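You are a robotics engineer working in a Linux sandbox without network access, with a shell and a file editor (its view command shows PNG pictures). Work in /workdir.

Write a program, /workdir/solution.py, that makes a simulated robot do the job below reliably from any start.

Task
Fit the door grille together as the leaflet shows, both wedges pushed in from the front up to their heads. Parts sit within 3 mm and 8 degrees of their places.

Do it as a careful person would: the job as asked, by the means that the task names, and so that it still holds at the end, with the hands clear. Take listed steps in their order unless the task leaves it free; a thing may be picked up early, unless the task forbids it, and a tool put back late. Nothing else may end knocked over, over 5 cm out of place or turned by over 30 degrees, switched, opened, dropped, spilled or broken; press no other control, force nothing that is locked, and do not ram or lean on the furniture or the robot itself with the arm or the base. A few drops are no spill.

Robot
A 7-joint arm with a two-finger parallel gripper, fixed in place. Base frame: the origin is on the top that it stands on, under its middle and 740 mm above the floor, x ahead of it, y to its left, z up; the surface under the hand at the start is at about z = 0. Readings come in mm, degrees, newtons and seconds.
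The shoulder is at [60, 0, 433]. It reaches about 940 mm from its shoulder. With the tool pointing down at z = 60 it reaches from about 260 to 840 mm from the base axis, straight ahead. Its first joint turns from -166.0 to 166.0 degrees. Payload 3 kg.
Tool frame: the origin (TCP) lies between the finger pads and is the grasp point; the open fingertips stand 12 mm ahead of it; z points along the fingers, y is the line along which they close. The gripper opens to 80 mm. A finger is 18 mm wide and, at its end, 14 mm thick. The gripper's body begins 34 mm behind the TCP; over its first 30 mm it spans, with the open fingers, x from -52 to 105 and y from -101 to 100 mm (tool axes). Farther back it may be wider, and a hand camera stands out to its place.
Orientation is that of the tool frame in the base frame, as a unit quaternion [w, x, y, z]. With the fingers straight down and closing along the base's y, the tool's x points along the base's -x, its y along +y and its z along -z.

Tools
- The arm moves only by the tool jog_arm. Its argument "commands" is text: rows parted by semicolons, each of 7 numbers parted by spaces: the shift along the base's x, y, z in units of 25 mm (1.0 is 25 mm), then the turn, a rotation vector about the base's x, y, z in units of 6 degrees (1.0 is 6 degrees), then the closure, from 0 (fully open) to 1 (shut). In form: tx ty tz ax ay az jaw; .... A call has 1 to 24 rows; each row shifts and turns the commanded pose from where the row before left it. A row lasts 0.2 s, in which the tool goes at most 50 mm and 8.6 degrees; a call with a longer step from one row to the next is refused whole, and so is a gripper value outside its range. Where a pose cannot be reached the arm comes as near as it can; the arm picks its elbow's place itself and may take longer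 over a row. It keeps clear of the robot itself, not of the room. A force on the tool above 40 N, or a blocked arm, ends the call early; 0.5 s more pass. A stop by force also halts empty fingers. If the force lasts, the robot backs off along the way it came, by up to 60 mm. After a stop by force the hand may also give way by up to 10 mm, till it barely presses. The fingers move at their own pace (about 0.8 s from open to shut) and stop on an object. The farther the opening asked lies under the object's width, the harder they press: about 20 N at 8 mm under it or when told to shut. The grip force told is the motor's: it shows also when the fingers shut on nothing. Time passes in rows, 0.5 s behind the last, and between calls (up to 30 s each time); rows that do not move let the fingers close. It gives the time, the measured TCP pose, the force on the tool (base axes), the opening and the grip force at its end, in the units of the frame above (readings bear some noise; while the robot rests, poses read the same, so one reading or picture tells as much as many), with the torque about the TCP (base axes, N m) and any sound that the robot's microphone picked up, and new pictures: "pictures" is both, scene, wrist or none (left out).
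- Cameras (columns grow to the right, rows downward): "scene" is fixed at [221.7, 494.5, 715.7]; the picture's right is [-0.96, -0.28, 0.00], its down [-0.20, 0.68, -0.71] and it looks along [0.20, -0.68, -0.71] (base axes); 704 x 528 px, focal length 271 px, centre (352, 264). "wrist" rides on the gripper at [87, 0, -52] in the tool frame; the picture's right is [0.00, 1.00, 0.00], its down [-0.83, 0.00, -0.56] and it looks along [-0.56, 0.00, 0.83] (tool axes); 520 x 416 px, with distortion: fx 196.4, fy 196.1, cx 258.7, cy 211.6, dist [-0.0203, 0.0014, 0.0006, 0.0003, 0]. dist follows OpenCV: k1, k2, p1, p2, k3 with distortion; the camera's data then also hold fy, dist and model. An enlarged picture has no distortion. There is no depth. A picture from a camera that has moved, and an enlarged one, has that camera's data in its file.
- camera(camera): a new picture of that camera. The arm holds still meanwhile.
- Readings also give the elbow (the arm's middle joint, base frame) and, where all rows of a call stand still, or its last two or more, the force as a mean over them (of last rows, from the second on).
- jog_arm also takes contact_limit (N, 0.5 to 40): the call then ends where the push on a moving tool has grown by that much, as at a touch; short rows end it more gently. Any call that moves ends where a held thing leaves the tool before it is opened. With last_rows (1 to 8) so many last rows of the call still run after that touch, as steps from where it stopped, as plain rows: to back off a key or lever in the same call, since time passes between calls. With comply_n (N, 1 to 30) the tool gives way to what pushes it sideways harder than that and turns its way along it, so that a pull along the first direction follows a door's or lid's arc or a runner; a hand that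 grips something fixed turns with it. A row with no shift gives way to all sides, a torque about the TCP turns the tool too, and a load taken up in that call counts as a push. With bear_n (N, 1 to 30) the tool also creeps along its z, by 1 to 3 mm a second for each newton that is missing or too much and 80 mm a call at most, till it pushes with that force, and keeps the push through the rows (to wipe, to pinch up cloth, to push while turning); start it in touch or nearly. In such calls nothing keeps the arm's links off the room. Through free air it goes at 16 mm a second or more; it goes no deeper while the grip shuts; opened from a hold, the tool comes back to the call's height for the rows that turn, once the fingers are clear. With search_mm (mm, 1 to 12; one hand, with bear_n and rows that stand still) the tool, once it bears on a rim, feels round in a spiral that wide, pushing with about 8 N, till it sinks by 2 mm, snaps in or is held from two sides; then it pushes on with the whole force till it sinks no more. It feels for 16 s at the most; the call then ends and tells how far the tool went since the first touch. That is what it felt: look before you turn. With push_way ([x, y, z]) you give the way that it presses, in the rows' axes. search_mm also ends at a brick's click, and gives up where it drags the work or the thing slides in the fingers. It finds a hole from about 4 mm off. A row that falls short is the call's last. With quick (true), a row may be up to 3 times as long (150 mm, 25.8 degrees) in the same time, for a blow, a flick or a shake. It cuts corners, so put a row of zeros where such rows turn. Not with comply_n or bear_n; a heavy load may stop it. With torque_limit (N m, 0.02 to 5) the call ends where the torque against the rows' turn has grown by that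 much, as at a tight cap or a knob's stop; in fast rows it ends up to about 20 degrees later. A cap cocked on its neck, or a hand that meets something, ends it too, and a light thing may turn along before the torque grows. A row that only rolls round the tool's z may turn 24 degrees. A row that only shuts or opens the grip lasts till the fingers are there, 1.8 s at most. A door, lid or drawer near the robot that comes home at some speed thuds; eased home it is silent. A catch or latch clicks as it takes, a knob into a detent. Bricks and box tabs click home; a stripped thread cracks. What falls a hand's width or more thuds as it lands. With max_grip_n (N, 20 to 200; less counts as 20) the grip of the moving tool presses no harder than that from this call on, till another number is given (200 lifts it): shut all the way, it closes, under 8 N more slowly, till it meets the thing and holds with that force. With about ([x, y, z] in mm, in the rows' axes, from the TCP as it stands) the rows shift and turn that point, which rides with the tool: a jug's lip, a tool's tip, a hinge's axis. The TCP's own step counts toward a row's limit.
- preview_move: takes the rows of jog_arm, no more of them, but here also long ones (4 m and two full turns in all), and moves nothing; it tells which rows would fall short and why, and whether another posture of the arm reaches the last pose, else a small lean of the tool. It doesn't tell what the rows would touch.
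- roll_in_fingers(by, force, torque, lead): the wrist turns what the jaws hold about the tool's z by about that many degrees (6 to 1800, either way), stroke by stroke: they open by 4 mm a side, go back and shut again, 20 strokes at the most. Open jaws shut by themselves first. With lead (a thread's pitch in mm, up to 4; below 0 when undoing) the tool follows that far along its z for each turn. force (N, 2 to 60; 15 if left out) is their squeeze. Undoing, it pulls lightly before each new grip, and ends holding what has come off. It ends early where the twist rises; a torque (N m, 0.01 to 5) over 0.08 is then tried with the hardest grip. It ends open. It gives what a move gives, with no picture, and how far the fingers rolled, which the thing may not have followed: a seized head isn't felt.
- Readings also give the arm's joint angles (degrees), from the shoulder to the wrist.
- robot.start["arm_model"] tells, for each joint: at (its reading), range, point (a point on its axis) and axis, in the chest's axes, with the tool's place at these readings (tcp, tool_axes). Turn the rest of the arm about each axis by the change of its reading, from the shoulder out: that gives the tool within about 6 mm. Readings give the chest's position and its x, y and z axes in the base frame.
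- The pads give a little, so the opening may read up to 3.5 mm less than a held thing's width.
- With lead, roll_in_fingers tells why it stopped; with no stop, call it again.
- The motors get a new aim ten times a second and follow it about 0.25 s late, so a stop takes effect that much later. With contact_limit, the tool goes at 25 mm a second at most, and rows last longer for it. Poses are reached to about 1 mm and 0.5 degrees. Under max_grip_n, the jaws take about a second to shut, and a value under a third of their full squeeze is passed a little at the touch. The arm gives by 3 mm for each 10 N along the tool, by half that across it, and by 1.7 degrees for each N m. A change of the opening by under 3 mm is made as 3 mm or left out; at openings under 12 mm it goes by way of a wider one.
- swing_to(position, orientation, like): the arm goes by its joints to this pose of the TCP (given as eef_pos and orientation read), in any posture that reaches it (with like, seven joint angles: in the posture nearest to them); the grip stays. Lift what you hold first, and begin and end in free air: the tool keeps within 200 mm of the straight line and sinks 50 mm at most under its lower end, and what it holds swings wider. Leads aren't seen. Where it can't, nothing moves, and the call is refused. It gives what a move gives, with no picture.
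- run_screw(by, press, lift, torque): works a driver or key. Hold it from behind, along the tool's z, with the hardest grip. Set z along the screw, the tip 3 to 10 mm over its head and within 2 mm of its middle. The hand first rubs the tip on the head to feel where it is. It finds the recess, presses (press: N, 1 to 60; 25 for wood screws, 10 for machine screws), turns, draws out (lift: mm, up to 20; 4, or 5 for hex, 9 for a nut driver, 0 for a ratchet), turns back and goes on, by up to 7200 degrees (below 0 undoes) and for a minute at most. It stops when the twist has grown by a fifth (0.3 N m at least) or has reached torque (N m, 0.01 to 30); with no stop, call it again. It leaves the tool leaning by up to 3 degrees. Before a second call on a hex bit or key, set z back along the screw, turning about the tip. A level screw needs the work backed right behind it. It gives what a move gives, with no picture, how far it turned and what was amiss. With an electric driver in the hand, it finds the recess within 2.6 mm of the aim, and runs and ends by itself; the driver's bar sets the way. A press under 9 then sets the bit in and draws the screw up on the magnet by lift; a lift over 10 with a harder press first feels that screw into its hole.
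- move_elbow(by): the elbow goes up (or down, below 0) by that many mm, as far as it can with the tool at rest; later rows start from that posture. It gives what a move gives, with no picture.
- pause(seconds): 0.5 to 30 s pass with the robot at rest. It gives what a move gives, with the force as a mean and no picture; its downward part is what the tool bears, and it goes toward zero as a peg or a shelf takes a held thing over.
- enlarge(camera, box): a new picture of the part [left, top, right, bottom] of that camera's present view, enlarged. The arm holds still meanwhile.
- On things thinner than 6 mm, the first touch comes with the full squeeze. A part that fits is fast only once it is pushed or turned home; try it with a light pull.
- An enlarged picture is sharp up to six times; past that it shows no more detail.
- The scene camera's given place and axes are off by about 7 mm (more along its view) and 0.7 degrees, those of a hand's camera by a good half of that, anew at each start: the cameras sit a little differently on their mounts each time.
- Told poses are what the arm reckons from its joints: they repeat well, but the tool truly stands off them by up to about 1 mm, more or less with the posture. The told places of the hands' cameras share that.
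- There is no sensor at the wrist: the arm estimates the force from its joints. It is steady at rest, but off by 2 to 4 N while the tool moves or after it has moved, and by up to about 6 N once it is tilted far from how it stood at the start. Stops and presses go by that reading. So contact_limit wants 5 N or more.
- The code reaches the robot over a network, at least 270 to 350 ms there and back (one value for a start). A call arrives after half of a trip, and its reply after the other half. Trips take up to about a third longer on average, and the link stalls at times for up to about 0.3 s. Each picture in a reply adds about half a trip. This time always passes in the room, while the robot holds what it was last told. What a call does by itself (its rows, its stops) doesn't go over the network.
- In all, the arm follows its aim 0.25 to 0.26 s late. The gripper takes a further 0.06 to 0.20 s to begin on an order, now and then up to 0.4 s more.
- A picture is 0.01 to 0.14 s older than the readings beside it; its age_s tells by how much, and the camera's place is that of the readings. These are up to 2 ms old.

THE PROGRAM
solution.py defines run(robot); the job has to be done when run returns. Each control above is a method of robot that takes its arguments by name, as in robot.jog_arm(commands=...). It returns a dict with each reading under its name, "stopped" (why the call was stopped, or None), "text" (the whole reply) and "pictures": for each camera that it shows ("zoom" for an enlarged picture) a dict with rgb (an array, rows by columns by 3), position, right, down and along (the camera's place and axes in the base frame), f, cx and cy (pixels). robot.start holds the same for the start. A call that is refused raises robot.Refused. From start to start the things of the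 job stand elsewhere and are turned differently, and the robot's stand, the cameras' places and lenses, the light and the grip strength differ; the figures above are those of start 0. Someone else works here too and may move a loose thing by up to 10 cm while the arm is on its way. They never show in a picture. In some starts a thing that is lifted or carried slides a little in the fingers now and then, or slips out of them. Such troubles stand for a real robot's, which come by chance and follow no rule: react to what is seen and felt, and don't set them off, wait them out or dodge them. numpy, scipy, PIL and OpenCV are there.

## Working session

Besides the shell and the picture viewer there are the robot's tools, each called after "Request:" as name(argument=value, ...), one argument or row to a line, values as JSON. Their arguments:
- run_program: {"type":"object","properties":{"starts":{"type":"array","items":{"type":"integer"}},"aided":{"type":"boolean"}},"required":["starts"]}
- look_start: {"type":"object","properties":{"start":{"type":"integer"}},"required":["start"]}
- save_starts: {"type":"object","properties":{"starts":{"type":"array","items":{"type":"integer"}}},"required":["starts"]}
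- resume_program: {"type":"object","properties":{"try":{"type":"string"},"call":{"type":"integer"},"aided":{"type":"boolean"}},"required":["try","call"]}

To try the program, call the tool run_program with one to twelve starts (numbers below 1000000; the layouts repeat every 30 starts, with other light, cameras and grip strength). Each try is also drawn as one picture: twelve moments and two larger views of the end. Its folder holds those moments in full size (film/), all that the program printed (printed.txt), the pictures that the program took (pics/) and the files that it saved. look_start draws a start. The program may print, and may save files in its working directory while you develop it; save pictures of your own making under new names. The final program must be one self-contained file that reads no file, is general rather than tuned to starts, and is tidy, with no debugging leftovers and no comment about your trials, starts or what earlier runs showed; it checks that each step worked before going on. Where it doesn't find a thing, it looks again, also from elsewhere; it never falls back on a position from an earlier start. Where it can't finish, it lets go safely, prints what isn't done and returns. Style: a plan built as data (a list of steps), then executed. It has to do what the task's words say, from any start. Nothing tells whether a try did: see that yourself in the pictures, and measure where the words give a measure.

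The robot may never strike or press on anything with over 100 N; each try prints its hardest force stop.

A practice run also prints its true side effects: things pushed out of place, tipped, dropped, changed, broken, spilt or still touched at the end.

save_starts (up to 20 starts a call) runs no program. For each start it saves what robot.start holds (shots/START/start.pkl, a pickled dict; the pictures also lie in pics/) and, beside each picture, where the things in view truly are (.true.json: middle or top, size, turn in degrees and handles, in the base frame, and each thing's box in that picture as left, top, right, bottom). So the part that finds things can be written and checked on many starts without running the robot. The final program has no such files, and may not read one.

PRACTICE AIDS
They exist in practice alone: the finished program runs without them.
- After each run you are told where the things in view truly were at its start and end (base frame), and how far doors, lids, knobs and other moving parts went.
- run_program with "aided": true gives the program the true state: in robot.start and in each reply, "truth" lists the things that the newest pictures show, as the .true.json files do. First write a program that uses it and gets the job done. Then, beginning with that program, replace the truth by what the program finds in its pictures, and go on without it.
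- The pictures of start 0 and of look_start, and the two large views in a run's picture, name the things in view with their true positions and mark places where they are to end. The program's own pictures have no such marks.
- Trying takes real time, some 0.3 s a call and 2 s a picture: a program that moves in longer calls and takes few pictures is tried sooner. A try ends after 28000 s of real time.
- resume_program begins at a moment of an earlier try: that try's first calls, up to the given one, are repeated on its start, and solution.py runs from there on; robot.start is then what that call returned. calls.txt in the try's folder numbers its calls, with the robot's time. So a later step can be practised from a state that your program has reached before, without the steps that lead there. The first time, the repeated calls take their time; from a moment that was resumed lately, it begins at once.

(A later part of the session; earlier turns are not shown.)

```bash
cd /workdir; cat src/f_find.py src/g_kinds.py
```

```text
# ---------------------------------------------------------------------------
# Finding things anywhere in a picture
# ---------------------------------------------------------------------------

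class Rest:
    """A way in which a shape may stand or lie, at some height over the table.

    period is the turn about the vertical after which it looks the same, lean how far it may be tilted."""

    def __init__(self, shape, period, rotation=np.eye(4), height=0.0, lean=0.1):
        corners = apply(rotation, shape.corners)
        self.shape, self.period, self.height, self.lean = shape, period, height, lean
        self.pose = shift(*-(corners.min(0) + corners.max(0))[:2] / 2, height - corners[:, 2].min()) @ rotation
        self.span = np.linalg.norm(apply(self.pose, shape.corners)[:, :2], axis=1).max()
        self.step = float(np.clip(self.span / 25, 2.5, 8))
        self.release = self.pose            # where the fingers let go of it

    def tipped(self, axis, degrees, height=0.0):
        """The same rest, reached by letting go of the shape while it leans, some height over the table."""
        rest, leaning = copy(self), turn(axis, degrees) @ self.pose
        foot = self.shape.corners[apply(leaning, self.shape.corners)[:, 2].argmin()]
        rest.release = shift(*apply(self.pose, foot)[:2], height) @ shift(*-apply(leaning, foot)) @ leaning
        return rest

    def thing(self, name, place):
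        """The shape resting at a place on the table, free to slide and turn there."""
        slack = (5, 5, 0.02 + (self.lean > 1), self.lean, self.lean, 10 if self.period else 0)
        return Thing(name, self.shape, place @ self.pose, slack, inv(self.pose))

    @cached_property
    def marks(self):
        """Points of the shape that show from above, their paints, and points just beside it."""
        skin = self.shape.skin
        upward = skin[:, 1] @ self.pose[2, :3]
        shows = upward > -0.2
        for _, planes in self.shape.pieces:
            shows &= (skin.sum(1) @ planes[:, :3].T + planes[:, 3]).max(1) > 0
        weight = np.cumsum(shows * (upward + 0.5))
        chosen = np.searchsorted(weight, np.linspace(0.005, 0.995, 80) * weight[-1])
        corners = apply(self.pose, self.shape.corners)
        hull = corners[ConvexHull(corners[:, :2]).vertices]
        way = np.r_[0, np.cumsum(np.linalg.norm((np.roll(hull, -1, 0) - hull)[:, :2], axis=1))]
        at = np.linspace(0, way[-1], 36, endpoint=False)
        rim = np.transpose([np.interp(at, way[:-1], column, period=way[-1]) for column in hull.T])
        outward = unit(np.cross(np.roll(rim, -1, 0) - np.roll(rim, 1, 0), Z))
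        return apply(self.pose, skin[chosen, 0]), self.shape.paint[chosen], rim + (1.5 + 1.2 * self.step) * outward


def grid(centre, radius, step):
    """Points on a level disc."""
    offsets = np.mgrid[-radius:radius + 1:step, -radius:radius + 1:step, 0:1].reshape(3, -1).T
    return centre + offsets[np.linalg.norm(offsets, axis=1) <= radius]


def commonest_colours(view, points):
    """Up to three colours that cover the most of these points."""
    pixels = view.project(points)[0]
    u, v = pixels[view.shows(pixels)].round().astype(int).T
    colours, found = view.colours[v, u], []
    while len(found) < 3 and len(colours) > 20:
        distance = (((colours[:, None] - colours[::4]) / (0.15, 0.015, 0.02)) ** 2).sum(2)
        alike = distance[:, (distance < 1).sum(0).argmax()] < 5
        found.append(np.median(colours[alike], 0))
        colours = colours[~alike]
    return found


def proposals(views, things, rest, places, heading):
    """Scores and places on the table where a resting shape's paints suit what the things leave unexplained."""
    points, paints, beside = rest.marks
    main = np.bincount(paints).argmax()
    masks = [view.unexplained(things) for view in views]
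    probes = points[paints == main]
    probes = probes[np.argsort(np.linalg.norm(probes[:, :2], axis=1))[:2]]
    probes = np.concatenate([apply(turn(Z, yaw), probes) for yaw in range(0, 360, 90)])
    seen, suits = np.zeros((2, len(views), len(places)))
    for k, (view, mask) in enumerate(zip(views, masks)):
        near = view.shows(view.project(places + Z * probes[0, 2])[0], -40)
        at = view.index(places[near, None] + probes)
        seen[k, near], suits[k, near] = mask[at].max(1), (view.paints[main] * mask)[at].max(1)
    keep = suits.sum(0) > 0.35 * seen.sum(0)
    places, seen = places[keep], seen[:, keep] > 0
    turns = math.ceil(math.radians(rest.period) * rest.span / (2 * rest.step)) or 1
    yaws = heading + np.linspace(0, rest.period, turns, endpoint=False)
    sums = np.zeros((4, len(places), turns))
    for view, mask, near in zip(views, masks, seen):
        inside, outside = view.paints * mask, (0.25 * view.paints[TABLE] - 0.5 * view.paints[main]) * mask
        for k, yaw in enumerate(yaws):
            on, off = (view.index(places[near, None] + apply(turn(Z, yaw), p)) for p in (points, beside))
            sums[:, near, k] += [values.mean(1) for values in (inside[(paints, *on)], mask[on], outside[off], mask[off])]
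    scores = sums[0] / (sums[1] + 0.15) + sums[2] / (sums[3] + 0.15)
    best = scores.max(1)
    while best.max(initial=0) > 0.25:
        i = best.argmax()
        yield scores[i].max(), shift(*places[i]) @ turn(Z, yaws[scores[i].argmax()])
        distance = np.linalg.norm(places - places[i], axis=1)
        best -= (distance < 6 + 1.5 * rest.step) + 0.03 * (distance < 50)


def support(view, thing, others):
    """How well a picture bears out a thing's edges and its paints (0 to 1), and how much of it shows."""
    every = 1 + len(thing.shape.skin) // 500
    skin, paints = thing.shape.skin[::every], thing.shape.paint[::every]
    points = apply(thing.pose, skin[:, 0])
    pixels = view.project(points)[0]
    if not view.shows(pixels).any():
        return 0.0, 0.0, 0.0
    facing = (unit(view.pose[:3, 3] - points) * (skin[:, 1] @ thing.pose[:3, :3].T)).sum(1).clip(0)
    facing *= ~view.hidden(points, [thing])
    seen = facing * view.shows(pixels) * ~view.hidden(points, others)
    edges, directions, rim = view.contour(thing, others, 3.0)
    if rim.sum() < 6 or not seen.any():
        return 0.0, 0.0, 0.0
    edges = apply(thing.pose, edges[rim])
    edge_pixels, normals = view.across(edges, directions[rim] @ thing.pose[:3, :3].T)
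    reach = np.maximum(1.3 * view.f[0] / view.project(edges)[1], 1.8)
    offset, strength = view.nearest_edges(edge_pixels, normals, reach)
    borne = strength * np.maximum(1 - (offset / reach) ** 2, 0)
    facing_each_way = (normals @ circle(2, 0, n=24)[:12, :2].T) ** 4
    weakest = ((borne @ facing_each_way + 2 * borne.mean()) / (facing_each_way.sum(0) + 2)).min()
    return ((borne.mean() + weakest) / 2,
            view.paints[(paints, *view.index(points))] @ seen / seen.sum(), seen.sum() / facing.sum())


def verdict(thing, views, others):
    """How well several pictures bear a thing out (0 to 1); None if too little of it shows."""
    edges, paints, seen = np.transpose([support(view, thing, others) for view in views])
    return np.average(edges * paints, weights=seen ** 2) if seen.sum() > 0.35 else None


def hops_on_table(thing):
    """Other starts for the fit of a resting thing. The holes of a rail also match when it is half a pitch off."""
    size = np.ptp(thing.shape.bounds, axis=0)
    holes_show = size[0] > 200 and abs(thing.pose[2, 2]) > 0.5
    return [*(shift(*way) for way in both_ways(3 * X, 3 * Y, *[PITCH / 2 * X] * int(holes_show))),
            *(turn(Z, yaw) for yaw in both_ways(math.degrees(10 / size.max())) if thing.slack[5])]


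def settle(thing, views, others, reach, hops=()):
    """Fits a thing, also from starts some hops aside (in the axes of its pivot); returns the best verdict."""
    def attempt(pose, reaches):
        trial = replace(thing, pose=pose)
        fit([trial], views, others, reaches=reaches)
        return verdict(trial, views, others) or 0.0, trial.pose

    score, thing.pose = attempt(thing.pose, np.geomspace(reach, 1, 5))
    for _ in range(3):
        trials = [attempt(thing.pose @ thing.pivot @ hop @ inv(thing.pivot), (2, 1.4, 1)) for hop in hops]
        better, pose = max(trials, key=lambda trial: trial[0], default=(0, None))
        if better < 1.04 * score + 0.01:
            break
        score, thing.pose = better, pose
    return score


def loosen(thing, views, others, score):
    """Lets a resting thing lean where several pictures show that it does; returns the verdict on it."""
    level = inv(thing.pose) @ shift(*thing.middle) @ turn(Z, yaw_of(thing.pose @ thing.pivot))
    tilts = np.degrees(5 / np.ptp(apply(inv(level), thing.shape.corners), axis=0)[1::-1]) * 2
    trial = replace(thing, slack=(5, 5, 5, *tilts, 10), pivot=level)
    hops = [*(turn(axis) for axis in both_ways(X * tilts[0], Y * tilts[1])), shift(z=4), *hops_on_table(thing)]
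    leaning = settle(trial, views, others, 3, hops)
    if leaning < 1.15 * score + 0.02 or trial.corners[:, 2].min() < -2:
        return score
    thing.pose, thing.slack = trial.pose, (5, 5, 0.1, 0.2, 0.2, 10)
    thing.pivot = inv(trial.pose) @ shift(*trial.middle) @ turn(Z, yaw_of(trial.pose @ level))
    return leaning


def overlaps(thing, other, share=0.2):
    """Whether more than a share of a thing lies inside another."""
    if np.linalg.norm(thing.middle - other.middle) > sum(np.linalg.norm(np.ptp(t.shape.bounds, axis=0)) / 2
                                                        for t in (thing, other)):
        return False
    skin = thing.shape.skin[::1 + len(thing.shape.skin) // 400]
    points = apply(inv(other.pose) @ thing.pose, skin[:, 0] - 1.2 * skin[:, 1])
    inside = [(points @ planes[:, :3].T + planes[:, 3]).max(1) < 0 for _, planes in other.shape.pieces]
    return np.any(inside, 0).mean() > share


# ---------------------------------------------------------------------------
# The kinds of parts, how to hold them, and the plan
# ---------------------------------------------------------------------------

@dataclass(eq=False)
class Grip:
    """The tool's pose in a part's frame, before and after the closing fingers have turned the part their way.

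    A grip with a landing of its own is a makeshift: it serves only to set the part down elsewhere."""
    pose: np.ndarray
    settled: np.ndarray
    width: float
    cost: float
    spare: float = 14.0         # room between the open fingers and the part, both sides together
    gape: float = 0.0           # more of it, to come over a part that lies askew
    landing: Rest = None

    @property
    def parting(self):
        return self.width + self.spare

    @property
    def opening(self):
        return self.parting + self.gape


def grips(pad, yaws, tilts, width, cost=0.0, axes=np.eye(4), skew=np.eye(4), backs=(0,), **how):
    """Grips with the pads' middle at a point or some way back from it.

    In the axes given they close level at these yaws, tilted about the closing line."""
    ways = [(axes @ turn(Z, yaw) @ turn(Y, tilt) @ DOWN @ shift(z=-3.5 - back), cost + abs(tilt) / 20 + back / 3)
            for yaw, tilt, back in product(yaws, tilts, backs)]
    return [Grip(shift(*pad) @ skew @ way, shift(*pad) @ way, width, total, **how) for way, total in ways]


@dataclass(eq=False)
class Kind:
    """rests: the usual ways to be found; fallen: the ways to lie after a fall."""
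    name: str
    shape: Shape
    rests: list
    fallen: list = ()
    grips: list = ()
    turns: tuple = (0,)         # turns about its own z that suit its seat
    entries: tuple = ()         # shifts off its seat at which it is checked on its way in
    push: float = 10.0          # newtons to press it home with
    rise: float = 8.0           # how far it has to be lifted to come clear of what it rests on
    approach: float = 55.0      # how far the hand comes and goes along its fingers
    drop: float = 0.0           # how far it slides down to its seat by itself
    shoulders: float = 0.0      # how far over its seat it has to pass the shoulders of the posts
    laid: Rest = None           # how it is set down on the table
    leaning: list = ()          # ways for a long part to lie with one end on something

    def backed(self, tool):
        return tool @ shift(z=-self.approach)


ROUND = range(0, 360, 15)


def picket_kind(name, shape, turns, lying):
    holds = (grips((0, 0, 156.5), ROUND, [0, *both_ways(10, 20, 30)], 10, spare=16)
             + grips((0, 0, 114), ROUND, both_ways(45, 60, 75, 90), 10, 2, backs=(3, 5.5, 8)))
    return Kind(name, shape, [Rest(shape, 0, height=8, lean=0.6)], [Rest(shape, 360, turn(Y, lying), lean=0.6)], holds,
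                turns, [Z * 105, Z * 28], rise=38,
                leaning=[Rest(shape, 360, turn(Y, lying + a), lean=3) for a in both_ways(7, 16)])


def gape(length, width, degrees):
    """How much wider a rectangle gets when it is turned from lying along the pads."""
    return length * abs(math.sin(math.radians(degrees))) + width * (math.cos(math.radians(degrees)) - 1)


def rail_kind(name, shape, width, hover, **how):
    """A rail that leans turns on edge in the fingers; it is then stood on the table and pushed over."""
    flat = Rest(shape, 180)
    holds = (grips((0, 0, 7.5), (0, 180), [0], width, spare=12) + grips((0, 0, 9.8), (0, 180), [0], width, 1, spare=12)
             + grips((0, 0, 13), (0, 180), both_ways(10), width, 2, spare=12))
    for side in (1, -1):
        landing = flat.tipped(X, -89 * side)
        for skew, x, (y, spare) in product(range(0, 79, 6), (0, 45, -45), ((0, 12), (2.5, 9), (-2.5, 9))):
            holds += grips((x, 0, RAIL / 2), (0, 180), [0], RAIL, 3 + abs(x) / 15 + abs(y), turn(X, 90 * side),
                           turn(X, -skew * side) @ shift(z=y), (1,), spare=spare, gape=gape(width, RAIL, skew),
                           landing=landing)
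    rests = [Rest(shape, 180, height=12), Rest(shape, 360, turn(X, 40), lean=5)]
    return Kind(name, shape, rests, [flat, Rest(shape, 180, turn(X, 90))], holds, (0, 180),
                [Z * (hover + 16), Z * hover], rise=15, laid=flat,
                leaning=[Rest(shape, 360, turn(Y, a), lean=3) for a in (4, 10)], **how)


def wedge_kind():
    upright, holds = Rest(WEDGE, 360), []
    for yaw, cost in ((90, 2), (270, 0)):
        holds += (grips((0, -17.5, 10.5), [yaw], [0], 12, cost)
                  + grips((0, -19.5, 14), [yaw], both_ways(15, 30, 45), 12, cost))
        for skew in range(-30, 31, 6):
            how = {"skew": turn(Z, skew), "landing": upright}
            holds += grips((0, -15, 14.5), [yaw], [0, *both_ways(30, 40, 45, 50)], 12, 2 + abs(skew) / 10,
                           spare=12, gape=gape(20, 12, skew), **how)
            for y in (8, 15):
                holds += grips((0, y, 13.6), [yaw], both_ways(36, 42, 48), 14, 6 + abs(skew) / 10, **how)
        for skew in range(-15, 16, 5):
            holds += grips((0, 0, 13.6), [yaw + 90], [0, *both_ways(30, 40, 48)], 50, 4 + abs(skew) / 4,
                           skew=turn(Z, skew), spare=12, landing=upright)
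    sides = {side: Rest(WEDGE, 360, turn(Y, -90 * side)) for side in (1, -1)}
    for side, yaw in product((1, -1), (0, 180)):
        camera_low = (side > 0) == (yaw == 0)
        holds += grips((7.2 * side, 0, 4.5), [yaw], [66 if camera_low else -40], 50, 3, spare=10,
                       landing=upright.tipped(Y, -14 * side, 8))
    holds += grips((0, -15, 7.5), (90, 270), [180], 12, 3, spare=12, landing=sides[1].tipped(Y, -89))
    holds += grips((0, -13.5, 8), (0, 180), [0], 12, 3, turn(X, 90) @ turn(Y, 180) @ turn(Z, 90), spare=12,
                   landing=sides[1].tipped(X, 89))
    fallen = [*sides.values(), Rest(WEDGE, 360, turn(Y, 180)), Rest(WEDGE, 360, turn(X, 90))]
    return Kind("brass wedge", WEDGE, [upright], fallen, holds, (0,),
                [np.array([0, -42, 22]), np.array([0, -36, 1.5])], push=14, approach=30, laid=upright)


def ring_kind():
    """A ring that lies flat is taken by its wall, with one finger inside."""
    holds = (grips((0, 0, 43.5), (0, 180), [0, *both_ways(6)], 8.2, spare=16)
             + grips((0, 0, 46), (0, 180), both_ways(11, 16), 8.2, 1, spare=16))
    for side, bearing in product((1, -1), (0, *both_ways(15, 30))):
        wall = shift(z=25.8) @ turn(Y, bearing) @ shift(0, -5.6 * side, 14.9) @ turn(X, 90 * side)
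        holds += grips(np.zeros(3), (0, 180), [0], 7.5, 3 + abs(bearing) / 15, wall, spare=8)
    flat = [Rest(RING, 360, turn(X, 90), lean=0.6)]
    return Kind("copper ring", RING, [Rest(RING, 180, height=7, lean=0.6)], flat, holds, (0, 180), [Z * 84, Z * 13],
                rise=24)


def finial_kind(name, shape, lying):
    upright = Rest(shape, 0)
    holds = (grips((0, 0, 10.5), ROUND, [0], 19) + grips((0, 0, 13.8), ROUND, both_ways(12, 22, 32, 45), 19)
             + grips((0, 0, 11), ROUND, both_ways(45, 60, 75, 90), 19, 1, backs=(1, 3.5, 6))
             + grips((0, 0, 34), ROUND, [0, *both_ways(*range(14, 68, 7))], 21.6, 4, landing=upright))
    return Kind(name, shape, [upright], [Rest(shape, 360, turn(Y, lying), lean=0.6)], holds, ROUND, [Z * 40, Z * 21],
                laid=upright)


TWISTED_PICKET = picket_kind("twisted picket", TWISTED, (0, 90, 180, 270), 90)
BEADED_PICKET = picket_kind("beaded picket", BEADED, ROUND, 93.6)
SLOTTED_RAIL = rail_kind("slotted rail", SLOTTED, 24, POST_TOP - LEDGE + 5, drop=35, shoulders=SHOULDER - LEDGE)
CAP_RAIL = rail_kind("cap rail", CAP, 28, POST_TOP - SHOULDER + 5)
BALL_FINIAL = finial_kind("ball finial", BALL, 87.6)
BUD_FINIAL = finial_kind("bud finial", BUD, 90)
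COPPER_RING = ring_kind()
BRASS_WEDGE = wedge_kind()
KINDS = {kind.name: kind for kind in (TWISTED_PICKET, BEADED_PICKET, SLOTTED_RAIL, CAP_RAIL, COPPER_RING, BRASS_WEDGE,
                                      BALL_FINIAL, BUD_FINIAL)}

GRILLE_FRAME = Kind("frame", FRAME, [Rest(FRAME, 180)])
LEAFLET_STAND = Kind("leaflet", LEAFLET, [Rest(LEAFLET, 360)])
HOLDERS = [Kind("picket rack", RACK, [Rest(RACK, 180)]), Kind("ring tray", TRAY, [Rest(TRAY, 180)]),
           Kind("rail rest", REST, [Rest(REST, 180)])]


@dataclass(eq=False)
class Step:
    """One part goes to a seat, given in the frame of the thing that takes it.

    review lists the kinds of parts to look over once more afterwards."""
    what: str
    kind: Kind
    onto: Kind
    seat: tuple
    review: tuple = ()

    def seat_among(self, things):
        return next(thing for thing in things if thing.name == self.onto.name).pose @ shift(*self.seat)


TOP = SHOULDER + RAIL
PLAN = [
    Step("left twisted picket", TWISTED_PICKET, GRILLE_FRAME, (-PITCH, 0, BAR - 22)),
    Step("right twisted picket", TWISTED_PICKET, GRILLE_FRAME, (PITCH, 0, BAR - 22)),
    Step("beaded picket", BEADED_PICKET, GRILLE_FRAME, (0, 0, BAR - 22)),
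    Step("slotted rail", SLOTTED_RAIL, GRILLE_FRAME, (0, 0, LEDGE)),
    Step("first ring", COPPER_RING, SLOTTED_RAIL, (-1.5 * PITCH, 0, 1)),
    Step("second ring", COPPER_RING, SLOTTED_RAIL, (-0.5 * PITCH, 0, 1)),
    Step("third ring", COPPER_RING, SLOTTED_RAIL, (0.5 * PITCH, 0, 1)),
    Step("fourth ring", COPPER_RING, SLOTTED_RAIL, (1.5 * PITCH, 0, 1), review=(SLOTTED_RAIL, COPPER_RING)),
    Step("cap rail", CAP_RAIL, GRILLE_FRAME, (0, 0, SHOULDER)),
    Step("left wedge", BRASS_WEDGE, GRILLE_FRAME, (-POST, 1.35, TOP)),
    Step("right wedge", BRASS_WEDGE, GRILLE_FRAME, (POST, 1.35, TOP)),
    Step("left ball finial", BALL_FINIAL, GRILLE_FRAME, (-PITCH, 0, TOP)),
    Step("right ball finial", BALL_FINIAL, GRILLE_FRAME, (PITCH, 0, TOP)),
    Step("bud finial", BUD_FINIAL, GRILLE_FRAME, (0, 0, TOP), review=(CAP_RAIL, BRASS_WEDGE, BALL_FINIAL, BUD_FINIAL)),
]
```

```bash
cd /workdir; cat src/h_bench.py
```

```text
# ---------------------------------------------------------------------------
# The bench: what stands where, and how to get about between it all
# ---------------------------------------------------------------------------

CLEAR, SURE, LIKELY = 0.4, 0.28, 0.18       # verdicts on a find
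REACH = 880
CLIMBS = 30                                 # how many steps the search for a way into free air may try


def details(thing):
    """Groups of points that are worth a picture each: the whole of a short part, the ends of a long one."""
    size = np.ptp(thing.shape.bounds, axis=0)
    cube = np.array(list(product((-1, 1), repeat=3)))
    if size.max() < 100:
        return [apply(thing.pose, thing.shape.middle + cube * (size / 2 + 14))]
    end = (size == size.max()) * (size / 2 - 12)
    return [apply(thing.pose, thing.shape.middle + sign * end + cube * 30) for sign in (1, -1)]


class Bench:
    def __init__(self, arm):
        self.arm = arm
        self.things = [Thing("stand", STAND, np.eye(4))]
        self.loose = []                     # those of the things that are parts still to be fitted
        self.examined = []                  # loose parts that have had a closer look
        self.bearings = cycle((90, 60, 120, 20, 160))   # from which those looks are taken
        self.phantoms = []                  # sightings that a closer look did not bear out
        self.held = None                    # the part in the fingers, in the tool frame
        self.base = np.eye(4)               # the table under the frame, with -y to the front
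        self.body = Thing("body", BODY, np.eye(4))
        self.planes = [(0, 0, 1, -280)]     # until the bench is known, the hand stays high
        self.cells = np.mgrid[-REACH:REACH + 1:10, -REACH:REACH + 1:10, 0:1].T[0].astype(float)
        self.votes = np.zeros(self.cells.shape[:2])     # pictures that show bare table in a cell, less those that don't
        self.bare = self.votes > 0

    def named(self, name):
        return [thing for thing in self.things if thing.name == name]

    def without(self, *left_out):
        return [thing for thing in self.things if thing not in left_out]

    def add_loose(self, part):
        self.things.append(part)
        self.loose.append(part)

    def forget(self, thing):
        self.things, self.loose = self.without(thing), [part for part in self.loose if part is not thing]

    def room(self, things=None):
        clouds = [thing.cloud for thing in (self.things if things is None else things)]
        return Room(self.arm.chain, np.concatenate(clouds), self.planes)

    # -- getting about --

    def steps_from(self, pose):
        """Poses a short step away: first the usual ways up, then ways round an obstacle."""
        out = unit((pose[:3, 3] - self.arm.chain.points[0]) * (1, 1, 0))
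        side, here = np.cross(Z, out), shift(*pose[:3, 3])
        yield from (shift(*45 * unit(way)) @ pose for way in (Z, -pose[:3, 2], Z + out, Z - out))
        yield from (shift(*30 * way) @ pose for way in both_ways(out, side))
        for axis in both_ways(out, side, Z):
            yield shift(z=25) @ here @ turn(axis, 10) @ inv(here) @ pose

    def climbs(self, room, wary, pose, joints=None):
        """Ways from a pose out into free air, each with the posture at its end."""
        arm = self.arm
        least = np.minimum(Room.LEAST, room.gaps(pose, arm.span, self.held) - 0.5)
        ways, seen = [(0.0, [pose], arm.chain.solve(pose) if joints is None else joints)], set()
        for _ in range(CLIMBS):
            if not ways:
                return
            _, way, joints = ways.pop()
            if joints is not None and wary.swing_is_free(joints, joints, arm.span, self.held):
                yield way, joints
            for step in self.steps_from(way[-1]):
                key = tuple(np.round(twist(inv(pose) @ step) / (20, 20, 20, 8, 8, 8)))
                toll = math.inf if key in seen else room.toll([way[-1], step][joints is None:], arm.span, self.held,
                                                              least, joints)
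                if toll < 10:
                    seen.add(key)
                    after = arm.chain.solve(step, joints)
                    tight = (30 - np.r_[wary.gaps(step, arm.span, self.held), wary.links_gap(after)]).clip(0).sum()
                    ways.append((toll / 4 + tight / 25 + abs(450 - step[2, 3]) / 40 + len(way) / 3
                                 + max(after[3] - 145, 0) / 15, [*way, step], after))
            ways.sort(key=lambda entry: -entry[0])

    def detour(self, first, last):
        """A posture half way between two others, with the tool high over the front of the frame; None if none."""
        pose = self.arm.chain.forward((first + last) / 2)[0]
        pose[:3, 3] = apply(self.base, (0, -60, 450))
        return self.arm.chain.solve(pose, (first + last) / 2)

    def route(self, goal):
        """A way up, the postures to swing through and a way down to a goal; None if there is none."""
        arm, room = self.arm, self.room()
        if room.toll([goal], arm.span, self.held) == math.inf:
            return None
        if ((apart(arm.aim, goal) < (120, 20)).all()
                and room.toll([arm.aim, goal], arm.span, self.held, np.full(3, 8), arm.joints) < 3):
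            return [goal], [], []
        wary, ups, downs = self.room([*self.things, self.body]), [], []
        for up, down in zip_longest(self.climbs(room, wary, arm.aim, arm.joints), self.climbs(room, wary, goal)):
            ups, downs = ups + [up] * bool(up), downs + [down] * bool(down)
            ends = [pair for pair in product(ups, downs) if pair[0] is up or pair[1] is down]
            routes = [(rise[1:], [first, last], sink[-2::-1]) for (rise, first), (sink, last) in ends]
            routes.sort(key=lambda route: len(route[0]) + len(route[2]))
            routes += [(rise, [first, via, last], sink) for rise, (first, last), sink in routes[-1:]
                       if len(ends) > 5 and (via := self.detour(first, last)) is not None]
            for route in routes:
                if all(wary.swing_is_free(*pair, arm.span, self.held) for pair in pairwise(route[1])):
                    return route
        return None

    def glide(self, poses):
        """Goes straight from pose to pose, feeling its way where room is scarce; tells whether it got there."""
        arm, room = self.arm, self.room()
        gaps = [room.gaps(pose, arm.span, self.held).min()
                for a, b in pairwise([arm.aim, *poses]) for pose in between(a, b, 12)]
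        return arm.line(*poses, **({"pace": 5, "contact_limit": 12} if min(gaps, default=40) < 6 else {}))

    def travel(self, goal):
        """Goes to a pose; tells whether there was a way. The route is made anew if the arm's posture drifts off it."""
        arm = self.arm
        for _ in range(8):
            route = self.route(goal)
            if route is None:
                break
            up, postures, down = route
            went = self.glide(up)
            if went and postures:
                if not self.room([*self.things, self.body]).swing_is_free(arm.joints, postures[1], arm.span, self.held, 4):
                    continue
                went = all(arm.swing(joints) for joints in postures[1:]) and self.glide(down)
            if not went:
                raise Setback("the arm was stopped on its way")
            return True
        return False

    def get_clear(self):
        ways = self.climbs(self.room(), self.room([*self.things, self.body]), self.arm.aim, self.arm.joints)
        for way, _ in islice(ways, 1):
            self.glide(way[1:])

    # -- looking --

    def look_at(self, points, bearing=90.0, slant=25.0, distance=420.0, screens=None):
        """A picture of some points, as nearly as can be along a bearing (90: from the front) and a slant.

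        It is taken past some things that may screen them, by default the tall ones."""
        screens = screens or self.named("stand") + self.named("leaflet")
        arm, middle = self.arm, (points.min(0) + points.max(0)) / 2
        sight = apply(turn(Z, yaw_of(self.base) + bearing) @ turn(Y, -slant), -Z)
        poses = [arm.facing(middle, distance + more, yaw_of(self.base) + yaw, tilt)
                 for yaw in range(0, 360, 45) for tilt in (-6, 9, 22, 34, 48, 62) for more in (0, 90)]
        room, costs = self.room([*self.things, self.body]), []
        for pose in poses:
            arm.lens.told = pose @ arm.camera
            blocked = arm.lens.hidden(points[::1 + len(points) // 40] + Z, screens)
            costs.append(angle(arm.lens.told[:3, 2], sight) + 0.3 * angle(pose[:3, 2], -Z) + 60 * blocked.mean()
                         + np.linalg.norm(arm.lens.told[:3, 3] - middle) / 12)
        for k in np.argsort(costs)[:60]:
            if room.toll([poses[k]], arm.span, self.held) < 1 and self.travel(poses[k]):
                break
        return arm.view(points)

    def close_up(self, part, bearing, slant):
        view = self.look_at(part.corners, bearing, slant, 270, self.without(part))
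        view.scenery = list(self.things)
        return view

    def pictures(self, thing):
        """Pictures of a thing from where the hand is."""
        views = [self.arm.view(points) for points in details(thing)]
        for view in views:
            view.scenery = [*self.things, thing]
        return views

    def note_bare_table(self, view):
        """Keeps track of where the table top, all in one piece, is bare."""
        at = view.index(self.cells)
        self.votes += view.unexplained(self.things)[at] * np.sign(view.paints[TABLE][at] - 0.4)
        bare = (self.votes > 0) & (np.linalg.norm(self.cells, axis=2) < REACH)
        for plane in self.planes[1:]:
            bare &= self.cells @ plane[:3] + plane[3] > 0
        pieces = ndimage.label(ndimage.binary_opening(bare, iterations=1))[0]
        near = pieces[np.linalg.norm(self.cells - self.base[:3, 3], axis=2) < 250]
        self.bare = np.isin(pieces, near[near > 0])

    def places(self, centre, radius, step):
        """Points of the table top around a centre, as far as its extent is known."""
        places = grid(centre * (1, 1, 0), radius, step)
        if self.bare.any():
            for side in ConvexHull(self.cells[self.bare, :2]).equations:
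                places = places[places[:, :2] @ side[:2] + side[2] < 10]
        return places

    def shelves(self, places):
        """The points above these places that lie on level tops of things."""
        for thing in self.things:
            for corners, _ in thing.shape.pieces:
                corners = apply(thing.pose, corners)
                top = corners[corners[:, 2] > corners[:, 2].max() - 0.8]
                if len(top) == 4 and np.ptp(top, axis=0).max() > 60:
                    sides = ConvexHull(top[:, :2]).equations
                    yield places[(places[:, :2] @ sides[:, :2].T + sides[:, 2]).max(1) < 0] + Z * top[0, 2]

    def spots(self, part, rest):
        """Places on free table for a resting part, well apart from each other and each with a cost, best first."""
        covered = cKDTree(np.r_[self.cells[~self.bare, :2], self.room(self.without(part)).cloud[:, :2]])
        places = self.places(self.base[:3, 3], 500, 20)
        places = places[np.abs(np.linalg.norm(places, axis=1) - 520) < 200]
        footprint, spots = apply(rest.pose, part.shape.cloud[::5]), []
        for yaw in range(0, 360, 15):
            turned = turn(Z, yaw_of(self.base) + yaw)
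            clear = covered.query((places[:, None] + apply(turned, footprint))[..., :2])[0].min(1, initial=60)
            costs = np.where(clear > 10, (60 - clear) / 15 + np.linalg.norm(places - part.middle, axis=1) / 400, np.inf)
            while costs.min() < np.inf:
                place = places[costs.argmin()]
                spots.append((costs.min(), shift(*place) @ turned))
                costs[np.linalg.norm(places - place, axis=1) < 65] = np.inf
        return sorted(spots, key=lambda spot: spot[0])

    def sightings(self, kind, views, centre, radius, count, fallen):
        """Things of a kind that these pictures may show, each with its score. Fallen ones may lie on or lean on others."""
        rough = []
        for rest in (*kind.rests, *((*kind.fallen, *kind.leaning) if fallen else ())):
            places = self.places(centre, radius, rest.step)
            if fallen and not rest.height and rest not in kind.leaning:
                places = np.concatenate([places, *self.shelves(places)])
            for k, (paint, place) in enumerate(proposals(views, self.things, rest, places, yaw_of(self.base))):
                if k >= (2 * count + 3 if sum(entry[0] > SURE for entry in rough) >= count else 12 if fallen else 24):
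                    break
                thing = rest.thing(kind.name, place)
                showing = [view for view in views if support(view, thing, self.things)[2] > 0.3]
                if showing and not any(overlaps(thing, other) for other in self.things + self.phantoms):
                    weight = min(paint, 1) ** 0.5
                    rough.append((weight * settle(thing, showing, self.things, 1.6 * rest.step), weight, thing, showing))
        rough.sort(key=lambda entry: -entry[0])
        for score, weight, thing, showing in rough[:count + 2]:
            if score > 0.05:
                score = settle(thing, showing, self.things, 1.5, hops_on_table(thing))
                yield weight * (loosen(thing, showing, self.things, score) if fallen and showing[1:] else score), thing

    def find(self, wanted, views, centre, radius, least, fallen=False):
        """Adds to the things the best sightings of the kinds listed, one for each entry; returns them."""
        sightings = [(score, kind, thing) for kind in dict.fromkeys(wanted)
                     for score, thing in self.sightings(kind, views, centre, radius, wanted.count(kind), fallen)]
        wanted, found = list(wanted), []
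        for score, kind, thing in sorted(sightings, key=lambda sighting: -sighting[0]):
            share = 0.2 if thing.pose[2, 2] > 0.95 else 0.07        # upright parts reach into their holders
            if score > least and kind in wanted and not any(
                    overlaps(thing, other, share) or overlaps(other, thing) for other in self.things):
                wanted.remove(kind)
                self.things.append(thing)
                found.append(thing)
                self.loose += [thing] * (kind.name in KINDS)
        return found

    def missing(self, wanted):
        """Those of the kinds listed for which no loose part is known."""
        return list((Counter(wanted) - Counter(KINDS[part.name] for part in self.loose)).elements())

    def find_parts(self, wanted, views, centre, radius, fallen):
        """Finds missing parts, the long ones before those that could be taken for a piece of them.

        Returns those that need a closer look."""
        doubtful = []
        for long, least in product((True, False), (SURE, (SURE + LIKELY) / 2, LIKELY)[::1 + fallen]):
            kinds = [kind for kind in self.missing(wanted) if bool(kind.leaning) == long]
            found = self.find(kinds, views, centre, radius, least, fallen)
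            doubtful += found if fallen or least < SURE else []
        return doubtful

    def confirm(self, part):
        """Fits a loose part to new pictures; tells whether it is there. If in doubt, it is examined."""
        trial = replace(part)
        score = settle(trial, self.pictures(part), self.without(part), 4, hops_on_table(part))
        if score < (LIKELY if part in self.examined else CLEAR):
            self.examine(part)
            return False
        part.pose = trial.pose
        return True

    def examine(self, part):
        """Measures a loose part anew from two sides, however it lies, or forgets it if it isn't there."""
        bearing = next(self.bearings)
        views = [self.close_up(part, bearing + aside, 35) for aside in (-45, 45)]
        self.forget(part)
        found = self.find([KINDS[part.name]], views, part.middle, 35, LIKELY, True)
        self.examined += found
        self.phantoms += [] if found else [part]

    def search(self, wanted, patches, bearings, views, fallen):
        """Adds pictures of some patches of the table to the views, and finds missing parts on those patches."""
        for bearing, patch in product(bearings, patches):
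            views.append(self.look_at(patch, bearing, 28))
            self.note_bare_table(views[-1])
        corners = np.concatenate(patches)
        centre, radius = corners.mean(0), np.linalg.norm(corners - corners.mean(0), axis=1).max()
        doubtful = self.find_parts(wanted, views, centre, radius, fallen)
        if not fallen:
            self.find(HOLDERS, views, centre, radius, 0.08)
        for part in doubtful:
            self.examine(part)

    def restock(self, wanted, near):
        """Looks from ever new sides for missing parts: around a point first, then all over the table."""
        around = [apply(shift(*near[:2]) @ turn(Z, yaw_of(self.base)), rect(330, 330, 0))]
        views, self.phantoms = [], []
        for patches, bearings in ((around, (50, 130)), (around, (230, 310)), (self.patches(), (45,)),
                                  (self.patches(), (135,)), (around, (0, 180)), (self.patches(), (270,))):
            if self.missing(wanted):
                self.search(wanted, patches, bearings, views, True)
        self.phantoms = []

    # -- getting to know the bench --

    def find_frame(self, aside):
        arm = self.arm
        shoulder = arm.chain.points[0] * (1, 1, 0)
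        above = shift(*shoulder) @ turn(Z, yaw_of(np.c_[arm.pose[:3, 3] - shoulder])) @ shift(380, 0, 520)
        for yaw, tilt in ((0, 15), (50, 5), (-50, 5), (0, -15)):
            self.travel(above @ turn(Z, yaw + aside) @ turn(Y, tilt) @ DOWN)
            picture = arm.view()
            for colour in commonest_colours(picture, grid(arm.pose[:3, 3] * (0.7, 0.7, 0), 350, 12)):
                arm.mount.table_colour = colour
                for frame in self.find([GRILLE_FRAME], [copy(picture)], np.zeros(3), REACH - 150, 0.22):
                    beside = [np.linspace((-170, y, 0), (170, y, 0), 40) for y in both_ways(46, 56)]
                    arm.mount.table_colour = commonest_colours(picture, apply(frame.pose, np.concatenate(beside)))[0]
                    return frame, picture
        raise Setback("the frame of the grille is not to be seen")

    def calibrate(self, frame, views, pad_views):
        """Measures the frame and the wrist camera's mount together, from pictures of several sides.

        The finger tips then tell where the camera sits, and the frame how it is turned."""
        mount, rough, trials = self.arm.mount, frame.pose, []
        for x, y in product((0, 9, -9), repeat=2):
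            frame.pose, mount.pose = shift(*rough[:2, 3]) @ turn(Z, yaw_of(rough)) @ shift(x, y), np.eye(4)
            frame.slack, mount.slack = (10, 10, 0, 0, 0, 3), (0.5, 0.5, 0.5, 0.05, 0.05, 0.05)
            fit([frame], views, mounts=[mount], reaches=np.repeat((14, 12, 10, 8, 6, 4), 2), spacing=8)
            frame.slack, mount.slack = (10, 10, 0, 0, 0, 3), (4, 4, 4, 0.5, 0.5, 0.5)
            fit([frame], views, mounts=[mount], reaches=(4, 3, 2, 2, 1.5, 1, 1, 0.7, 0.7))
            trials.append((min(support(view, frame, [])[0] for view in views), frame.pose, mount.pose))
        score, frame.pose, mount.pose = max(trials, key=lambda trial: trial[0])
        if score < 0.3:
            raise Setback("the frame could not be measured")
        mount.pivot, mount.slack = inv(self.arm.camera @ mount.pose), (1, 1, 1, 0, 0, 0)
        fit([Thing("pads", PADS, np.eye(4))], pad_views, mounts=[mount], reaches=(2.5, 2, 1.5, 1, 0.7, 0.5, 0.5))
        mount.slack = (0, 0, 0, 0.3, 0.3, 0.3)
        fit([frame], views, mounts=[mount], reaches=(3, 2, 1.5, 1.5, 1, 1, 1))
        self.base = frame.pose

    def find_front(self, frame):
        """Finds the leaflet, which stands behind the grille, and turns the frame's axes to suit."""
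        views = []
        for bearing in (0, 180, 90, 270):
            views.append(self.look_at(grid(self.base[:3, 3], 480, 60), bearing, 10, 520))
            for leaflet in self.find([LEAFLET_STAND], views, self.base[:3, 3], 450, 0.22):
                if (leaflet.middle - frame.middle) @ self.base[:3, 1] < 0:
                    frame.pose, self.base = frame.pose @ turn(Z, 180), self.base @ turn(Z, 180)
                views.append(self.look_at(grid(leaflet.middle, 380, 60), 90, 30, 480))
                self.forget(leaflet)
                if not self.find([LEAFLET_STAND], views, leaflet.middle, 250, 0.22):
                    self.things.append(leaflet)
                back = self.base[:3, 1]
                self.planes = [(0, 0, 1, 0), np.r_[-back, (self.things[-1].corners @ back).max() + 20]]
                return views
        raise Setback("the leaflet is not to be seen")

    def patches(self):
        """Squares that cover the table within reach, in rows along the grille."""
        local = apply(inv(self.base), self.cells[self.bare])
        square = np.floor(local[:, :2] / 280 + (0.5, 0.9)).astype(int)
        keys, counts = np.unique(square, axis=0, return_counts=True)
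        keys = sorted(keys[counts > 90], key=lambda key: (key[1], key[0] * (-1) ** abs(key[1])))
        return [apply(self.base @ shift(*(key - (0, 0.4)) * 280), rect(330, 330, 0)) for key in keys]

    def explore(self, wanted, aside):
        """Finds everything on the bench. All looks at the frame are taken some degrees aside."""
        frame, overview = self.find_frame(aside)
        self.base = frame.pose
        views, pad_views = [], []
        for bearing, slant in ((0, 30), (90, 20), (180, 25), (270, 25)):
            views.append(self.look_at(frame.corners, bearing + aside, slant, 340))
            pad_views += self.arm.pad_views()
        self.calibrate(frame, views, pad_views)
        for view in (overview, *self.find_front(frame)):
            self.note_bare_table(view)
        self.search(wanted, self.patches(), (90,), views, False)
```

```bash
cd /workdir; cat src/i_choose.py
```

```text
# ---------------------------------------------------------------------------
# Choosing a part, a grip and a place to set something down
# ---------------------------------------------------------------------------

@dataclass(eq=False)
class Move:
    """A part, the grip to take it with, and the pose to bring it to. If that isn't its seat, laid is how it will lie."""
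    cost: float
    part: Thing
    grip: Grip
    goal: np.ndarray = None
    laid: Thing = None


def cheapest(moves):
    return min(filter(None, moves), key=lambda move: move.cost, default=None)


def half_in(part, seat):
    """Whether a loose part is on its way into a seat."""
    return np.linalg.norm(part.middle - apply(seat, part.shape.middle)) < 30


def odd_grips(part):
    """Makeshift grips that close level across a part however it lies, to carry it as it is."""
    kind = KINDS[part.name]
    rest = max(filter(None, (kind.laid, *kind.fallen)), key=lambda rest: rest.pose[2, :3] @ part.pose[2, :3])
    off = part.pose @ inv(rest.pose)
    landing = rest.tipped(twist(turn(Z, -yaw_of(off)) @ off)[3:], 1)
    points = apply(part.pose, np.r_[part.shape.skin[:, 0], part.shape.corners])
    length = np.ptp(points[:, :2], axis=0).max()
    for yaw, tilt, along, up in product(ROUND, (0, -22, 22, 36, 48), (0, *both_ways(length / 5)), (0, 3, 7)):
        tool = shift(*part.middle + up * Z) @ turn(Z, yaw_of(off) + yaw) @ shift(along) @ turn(Y, tilt) @ DOWN
        x, y, z = apply(shift(z=3.5) @ inv(tool), points).T
        passed, padded = (np.abs(x) < 11) & (z < 15), (np.abs(x) < 8) & (z > -6) & (z < 10)
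        if padded.sum() < 10 or np.ptp(y[passed]) > 60 or z.min() < -30:
            continue
        width, ends = np.ptp(y[padded]), np.array([y[padded].min(), y[padded].max()])
        touches = [np.c_[x, z][padded & (np.abs(y - end) < 0.7)].mean(0) for end in ends]
        askew, beyond = np.linalg.norm(touches[0] - touches[1]) / width, 2 * np.abs(y[passed] - ends.mean()).max() - width
        if askew < 0.5 and beyond < 12:
            pose = inv(part.pose) @ tool @ shift(0, ends.mean(), -3.5)
            yield Grip(pose, pose, width, 5 + 10 * askew + beyond / 2 + up / 3 + abs(tilt) / 20 + abs(along) / 15, 10,
                       beyond, landing)


class Chooser:
    """Rates ways of taking and leaving a part among some things. Barred tool poses are left out."""

    def __init__(self, bench, things, part, grips, barred):
        self.arm, self.things = bench.arm, [thing for thing in things if thing is not part]
        self.room = bench.room(self.things)
        self.part, self.kind, self.barred, self.known = part, KINDS[part.name], barred, {}
        self.grips = sorted(grips, key=lambda grip: grip.cost)

    def toll(self, way, opening, watched):
        """The toll on a way of the hand. It grips at the second pose and looks from the third at a pose watched."""
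        key = (np.round(way, 2) + 0.0).tobytes(), opening
            barred = any((apart(way[1], other) < (8, 12)).all() for other in self.barred)
            self.known[key] = math.inf if barred else self.room.toll(way, opening)
            if self.known[key] < math.inf:
                self.arm.lens.told = way[2] @ self.arm.camera
                skin = self.kind.shape.skin[::1 + len(self.kind.shape.skin) // 60, 0]
                self.known[key] += 8 * self.arm.lens.hidden(apply(watched, skin), self.things).mean()

    def at_rest(self, pose, grip, leaving=False):
        """The toll on taking the part from a pose on the bench, or on leaving it there."""
        tool, opening = (pose @ grip.settled, grip.parting) if leaving else (pose @ grip.pose, grip.opening)
        if tool[2, 2] > 0.3:
            return math.inf
        return self.toll([shift(z=self.kind.rise) @ tool, tool, self.kind.backed(tool)], opening, pose)

    def at_seat(self, seat, grip):
        poses = [seat @ shift(*offset) for offset in (Z * self.kind.drop, *self.kind.entries[::-1])]
        way = [pose @ grip.pose for pose in poses]
        return self.toll([self.kind.backed(way[0]), *way], grip.opening, poses[1])

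    def takes(self, pose):
        """The moves that take the part up from a pose, plain grips first."""
        return (Move(cost, self.part, grip) for grip in self.grips
                if (cost := grip.cost + self.at_rest(pose, grip)) < math.inf)

    def can_take(self):
        return any(self.takes(self.part.pose))

    def to_seat(self, pose, seat):
        """The best move from a pose to a seat; None if there is none."""
        best = Move(math.inf, self.part, None)
        goals = sorted((apart(pose, seat @ turn(Z, yaw))[1] / 120, yaw) for yaw in self.kind.turns)
        for grip in self.grips:
            if grip.cost < best.cost and not grip.landing:
                taken = grip.cost + self.at_rest(pose, grip)
                for cost, yaw in goals:
                    goal = seat @ turn(Z, yaw)
                    if taken + cost < best.cost and (total := taken + cost + self.at_seat(goal, grip)) < best.cost:
                        best = Move(total, self.part, grip, goal)
        return best if best.grip else None

    def to_spot(self, spots, onward):
        """A good move to a spot. For a rest, spots lists (cost, place); onward tells what it costs to go on from there."""
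        takes = [take for take in self.takes(self.part.pose) if take.grip.landing or self.kind.laid]
        moves = []
        for take in sorted(takes, key=lambda take: take.cost)[:3]:
            rest = take.grip.landing or self.kind.laid
            options = (replace(take, cost=take.cost + cost + toll + onward(place @ rest.pose),
                               goal=place @ rest.release, laid=rest.thing(self.kind.name, place))
                       for cost, place in spots(rest)
                       if (toll := self.at_rest(place @ rest.release, take.grip, True)) < math.inf)
            moves += islice((move for move in options if move.cost < math.inf), 8)
        return cheapest(moves)


class Planner:
    """Finds the next move for the first of the steps still to do, with odd grips if need be."""

    def __init__(self, bench, steps, barred, odd):
        self.bench, self.steps, self.barred, self.odd = bench, steps, barred, odd

    def chooser(self, part, things, as_it_lies=True):
        grips = [*KINDS[part.name].grips, *(odd_grips(part) if self.odd and as_it_lies else ())]
        return Chooser(self.bench, things, part, grips, self.barred)

    def last_step(self, part):
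        return [step for step in self.steps if step.kind.name == part.name][-1]

    def foresee(self, step):
        """The things that stay where they are, as they will stand when it is a step's turn."""
        things = self.bench.without(*self.bench.loose)
        for earlier in self.steps[:self.steps.index(step)]:
            things.append(Thing(earlier.kind.name, earlier.kind.shape, earlier.seat_among(things)))
        return things

    def aside(self, part):
        """A move that sets a part down where it can be taken when its turn comes; None if there is none."""
        step = self.last_step(part)
        things = self.foresee(step)
        later, seat = self.chooser(part, [*things, *self.bench.loose], False), step.seat_among(things)

        def onward(pose):
            if move := later.to_seat(pose, seat):
                return move.cost
            turning_over = cheapest(take for take in later.takes(pose) if pose[2, 2] < 0.9 and step.kind.laid)
            return 30 + turning_over.cost if turning_over else math.inf

        return self.chooser(part, self.bench.things).to_spot(cache(lambda rest: self.bench.spots(part, rest)), onward)

    def make_room(self, part):
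        """A move that sets aside a neighbour which keeps the hand off a part; None if there is none."""
        if self.chooser(part, self.bench.things).can_take():
            return None
        near = [other for other in self.bench.loose if other is not part and KINDS[other.name].laid
                and np.linalg.norm(other.cloud - part.middle, axis=1).min() < 160]
        near.sort(key=lambda other: np.linalg.norm(other.middle - part.middle))
        for group in (*([other] for other in near), near):
            if self.chooser(part, self.bench.without(*group)).can_take():
                if move := next(filter(None, map(self.aside, group)), None):
                    return move
        return None

    def next_move(self):
        """A move that makes way, or else one to the step's seat; None if there is neither."""
        step, things = self.steps[0], self.bench.things
        for part in self.bench.loose:
            later = self.last_step(part)
            if later.kind is not step.kind and not self.chooser(part, self.foresee(later)).can_take():
                if move := self.aside(part) or self.make_room(part):
                    return move
        seat = step.seat_among(things)
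        parts = [part for part in self.bench.loose if part.name == step.kind.name]
        parts = [part for part in parts if half_in(part, seat)] or parts
        return (cheapest(self.chooser(part, things, False).to_seat(part.pose, seat) for part in parts)
                or cheapest(map(self.aside, parts)) or cheapest(map(self.make_room, parts)))
```

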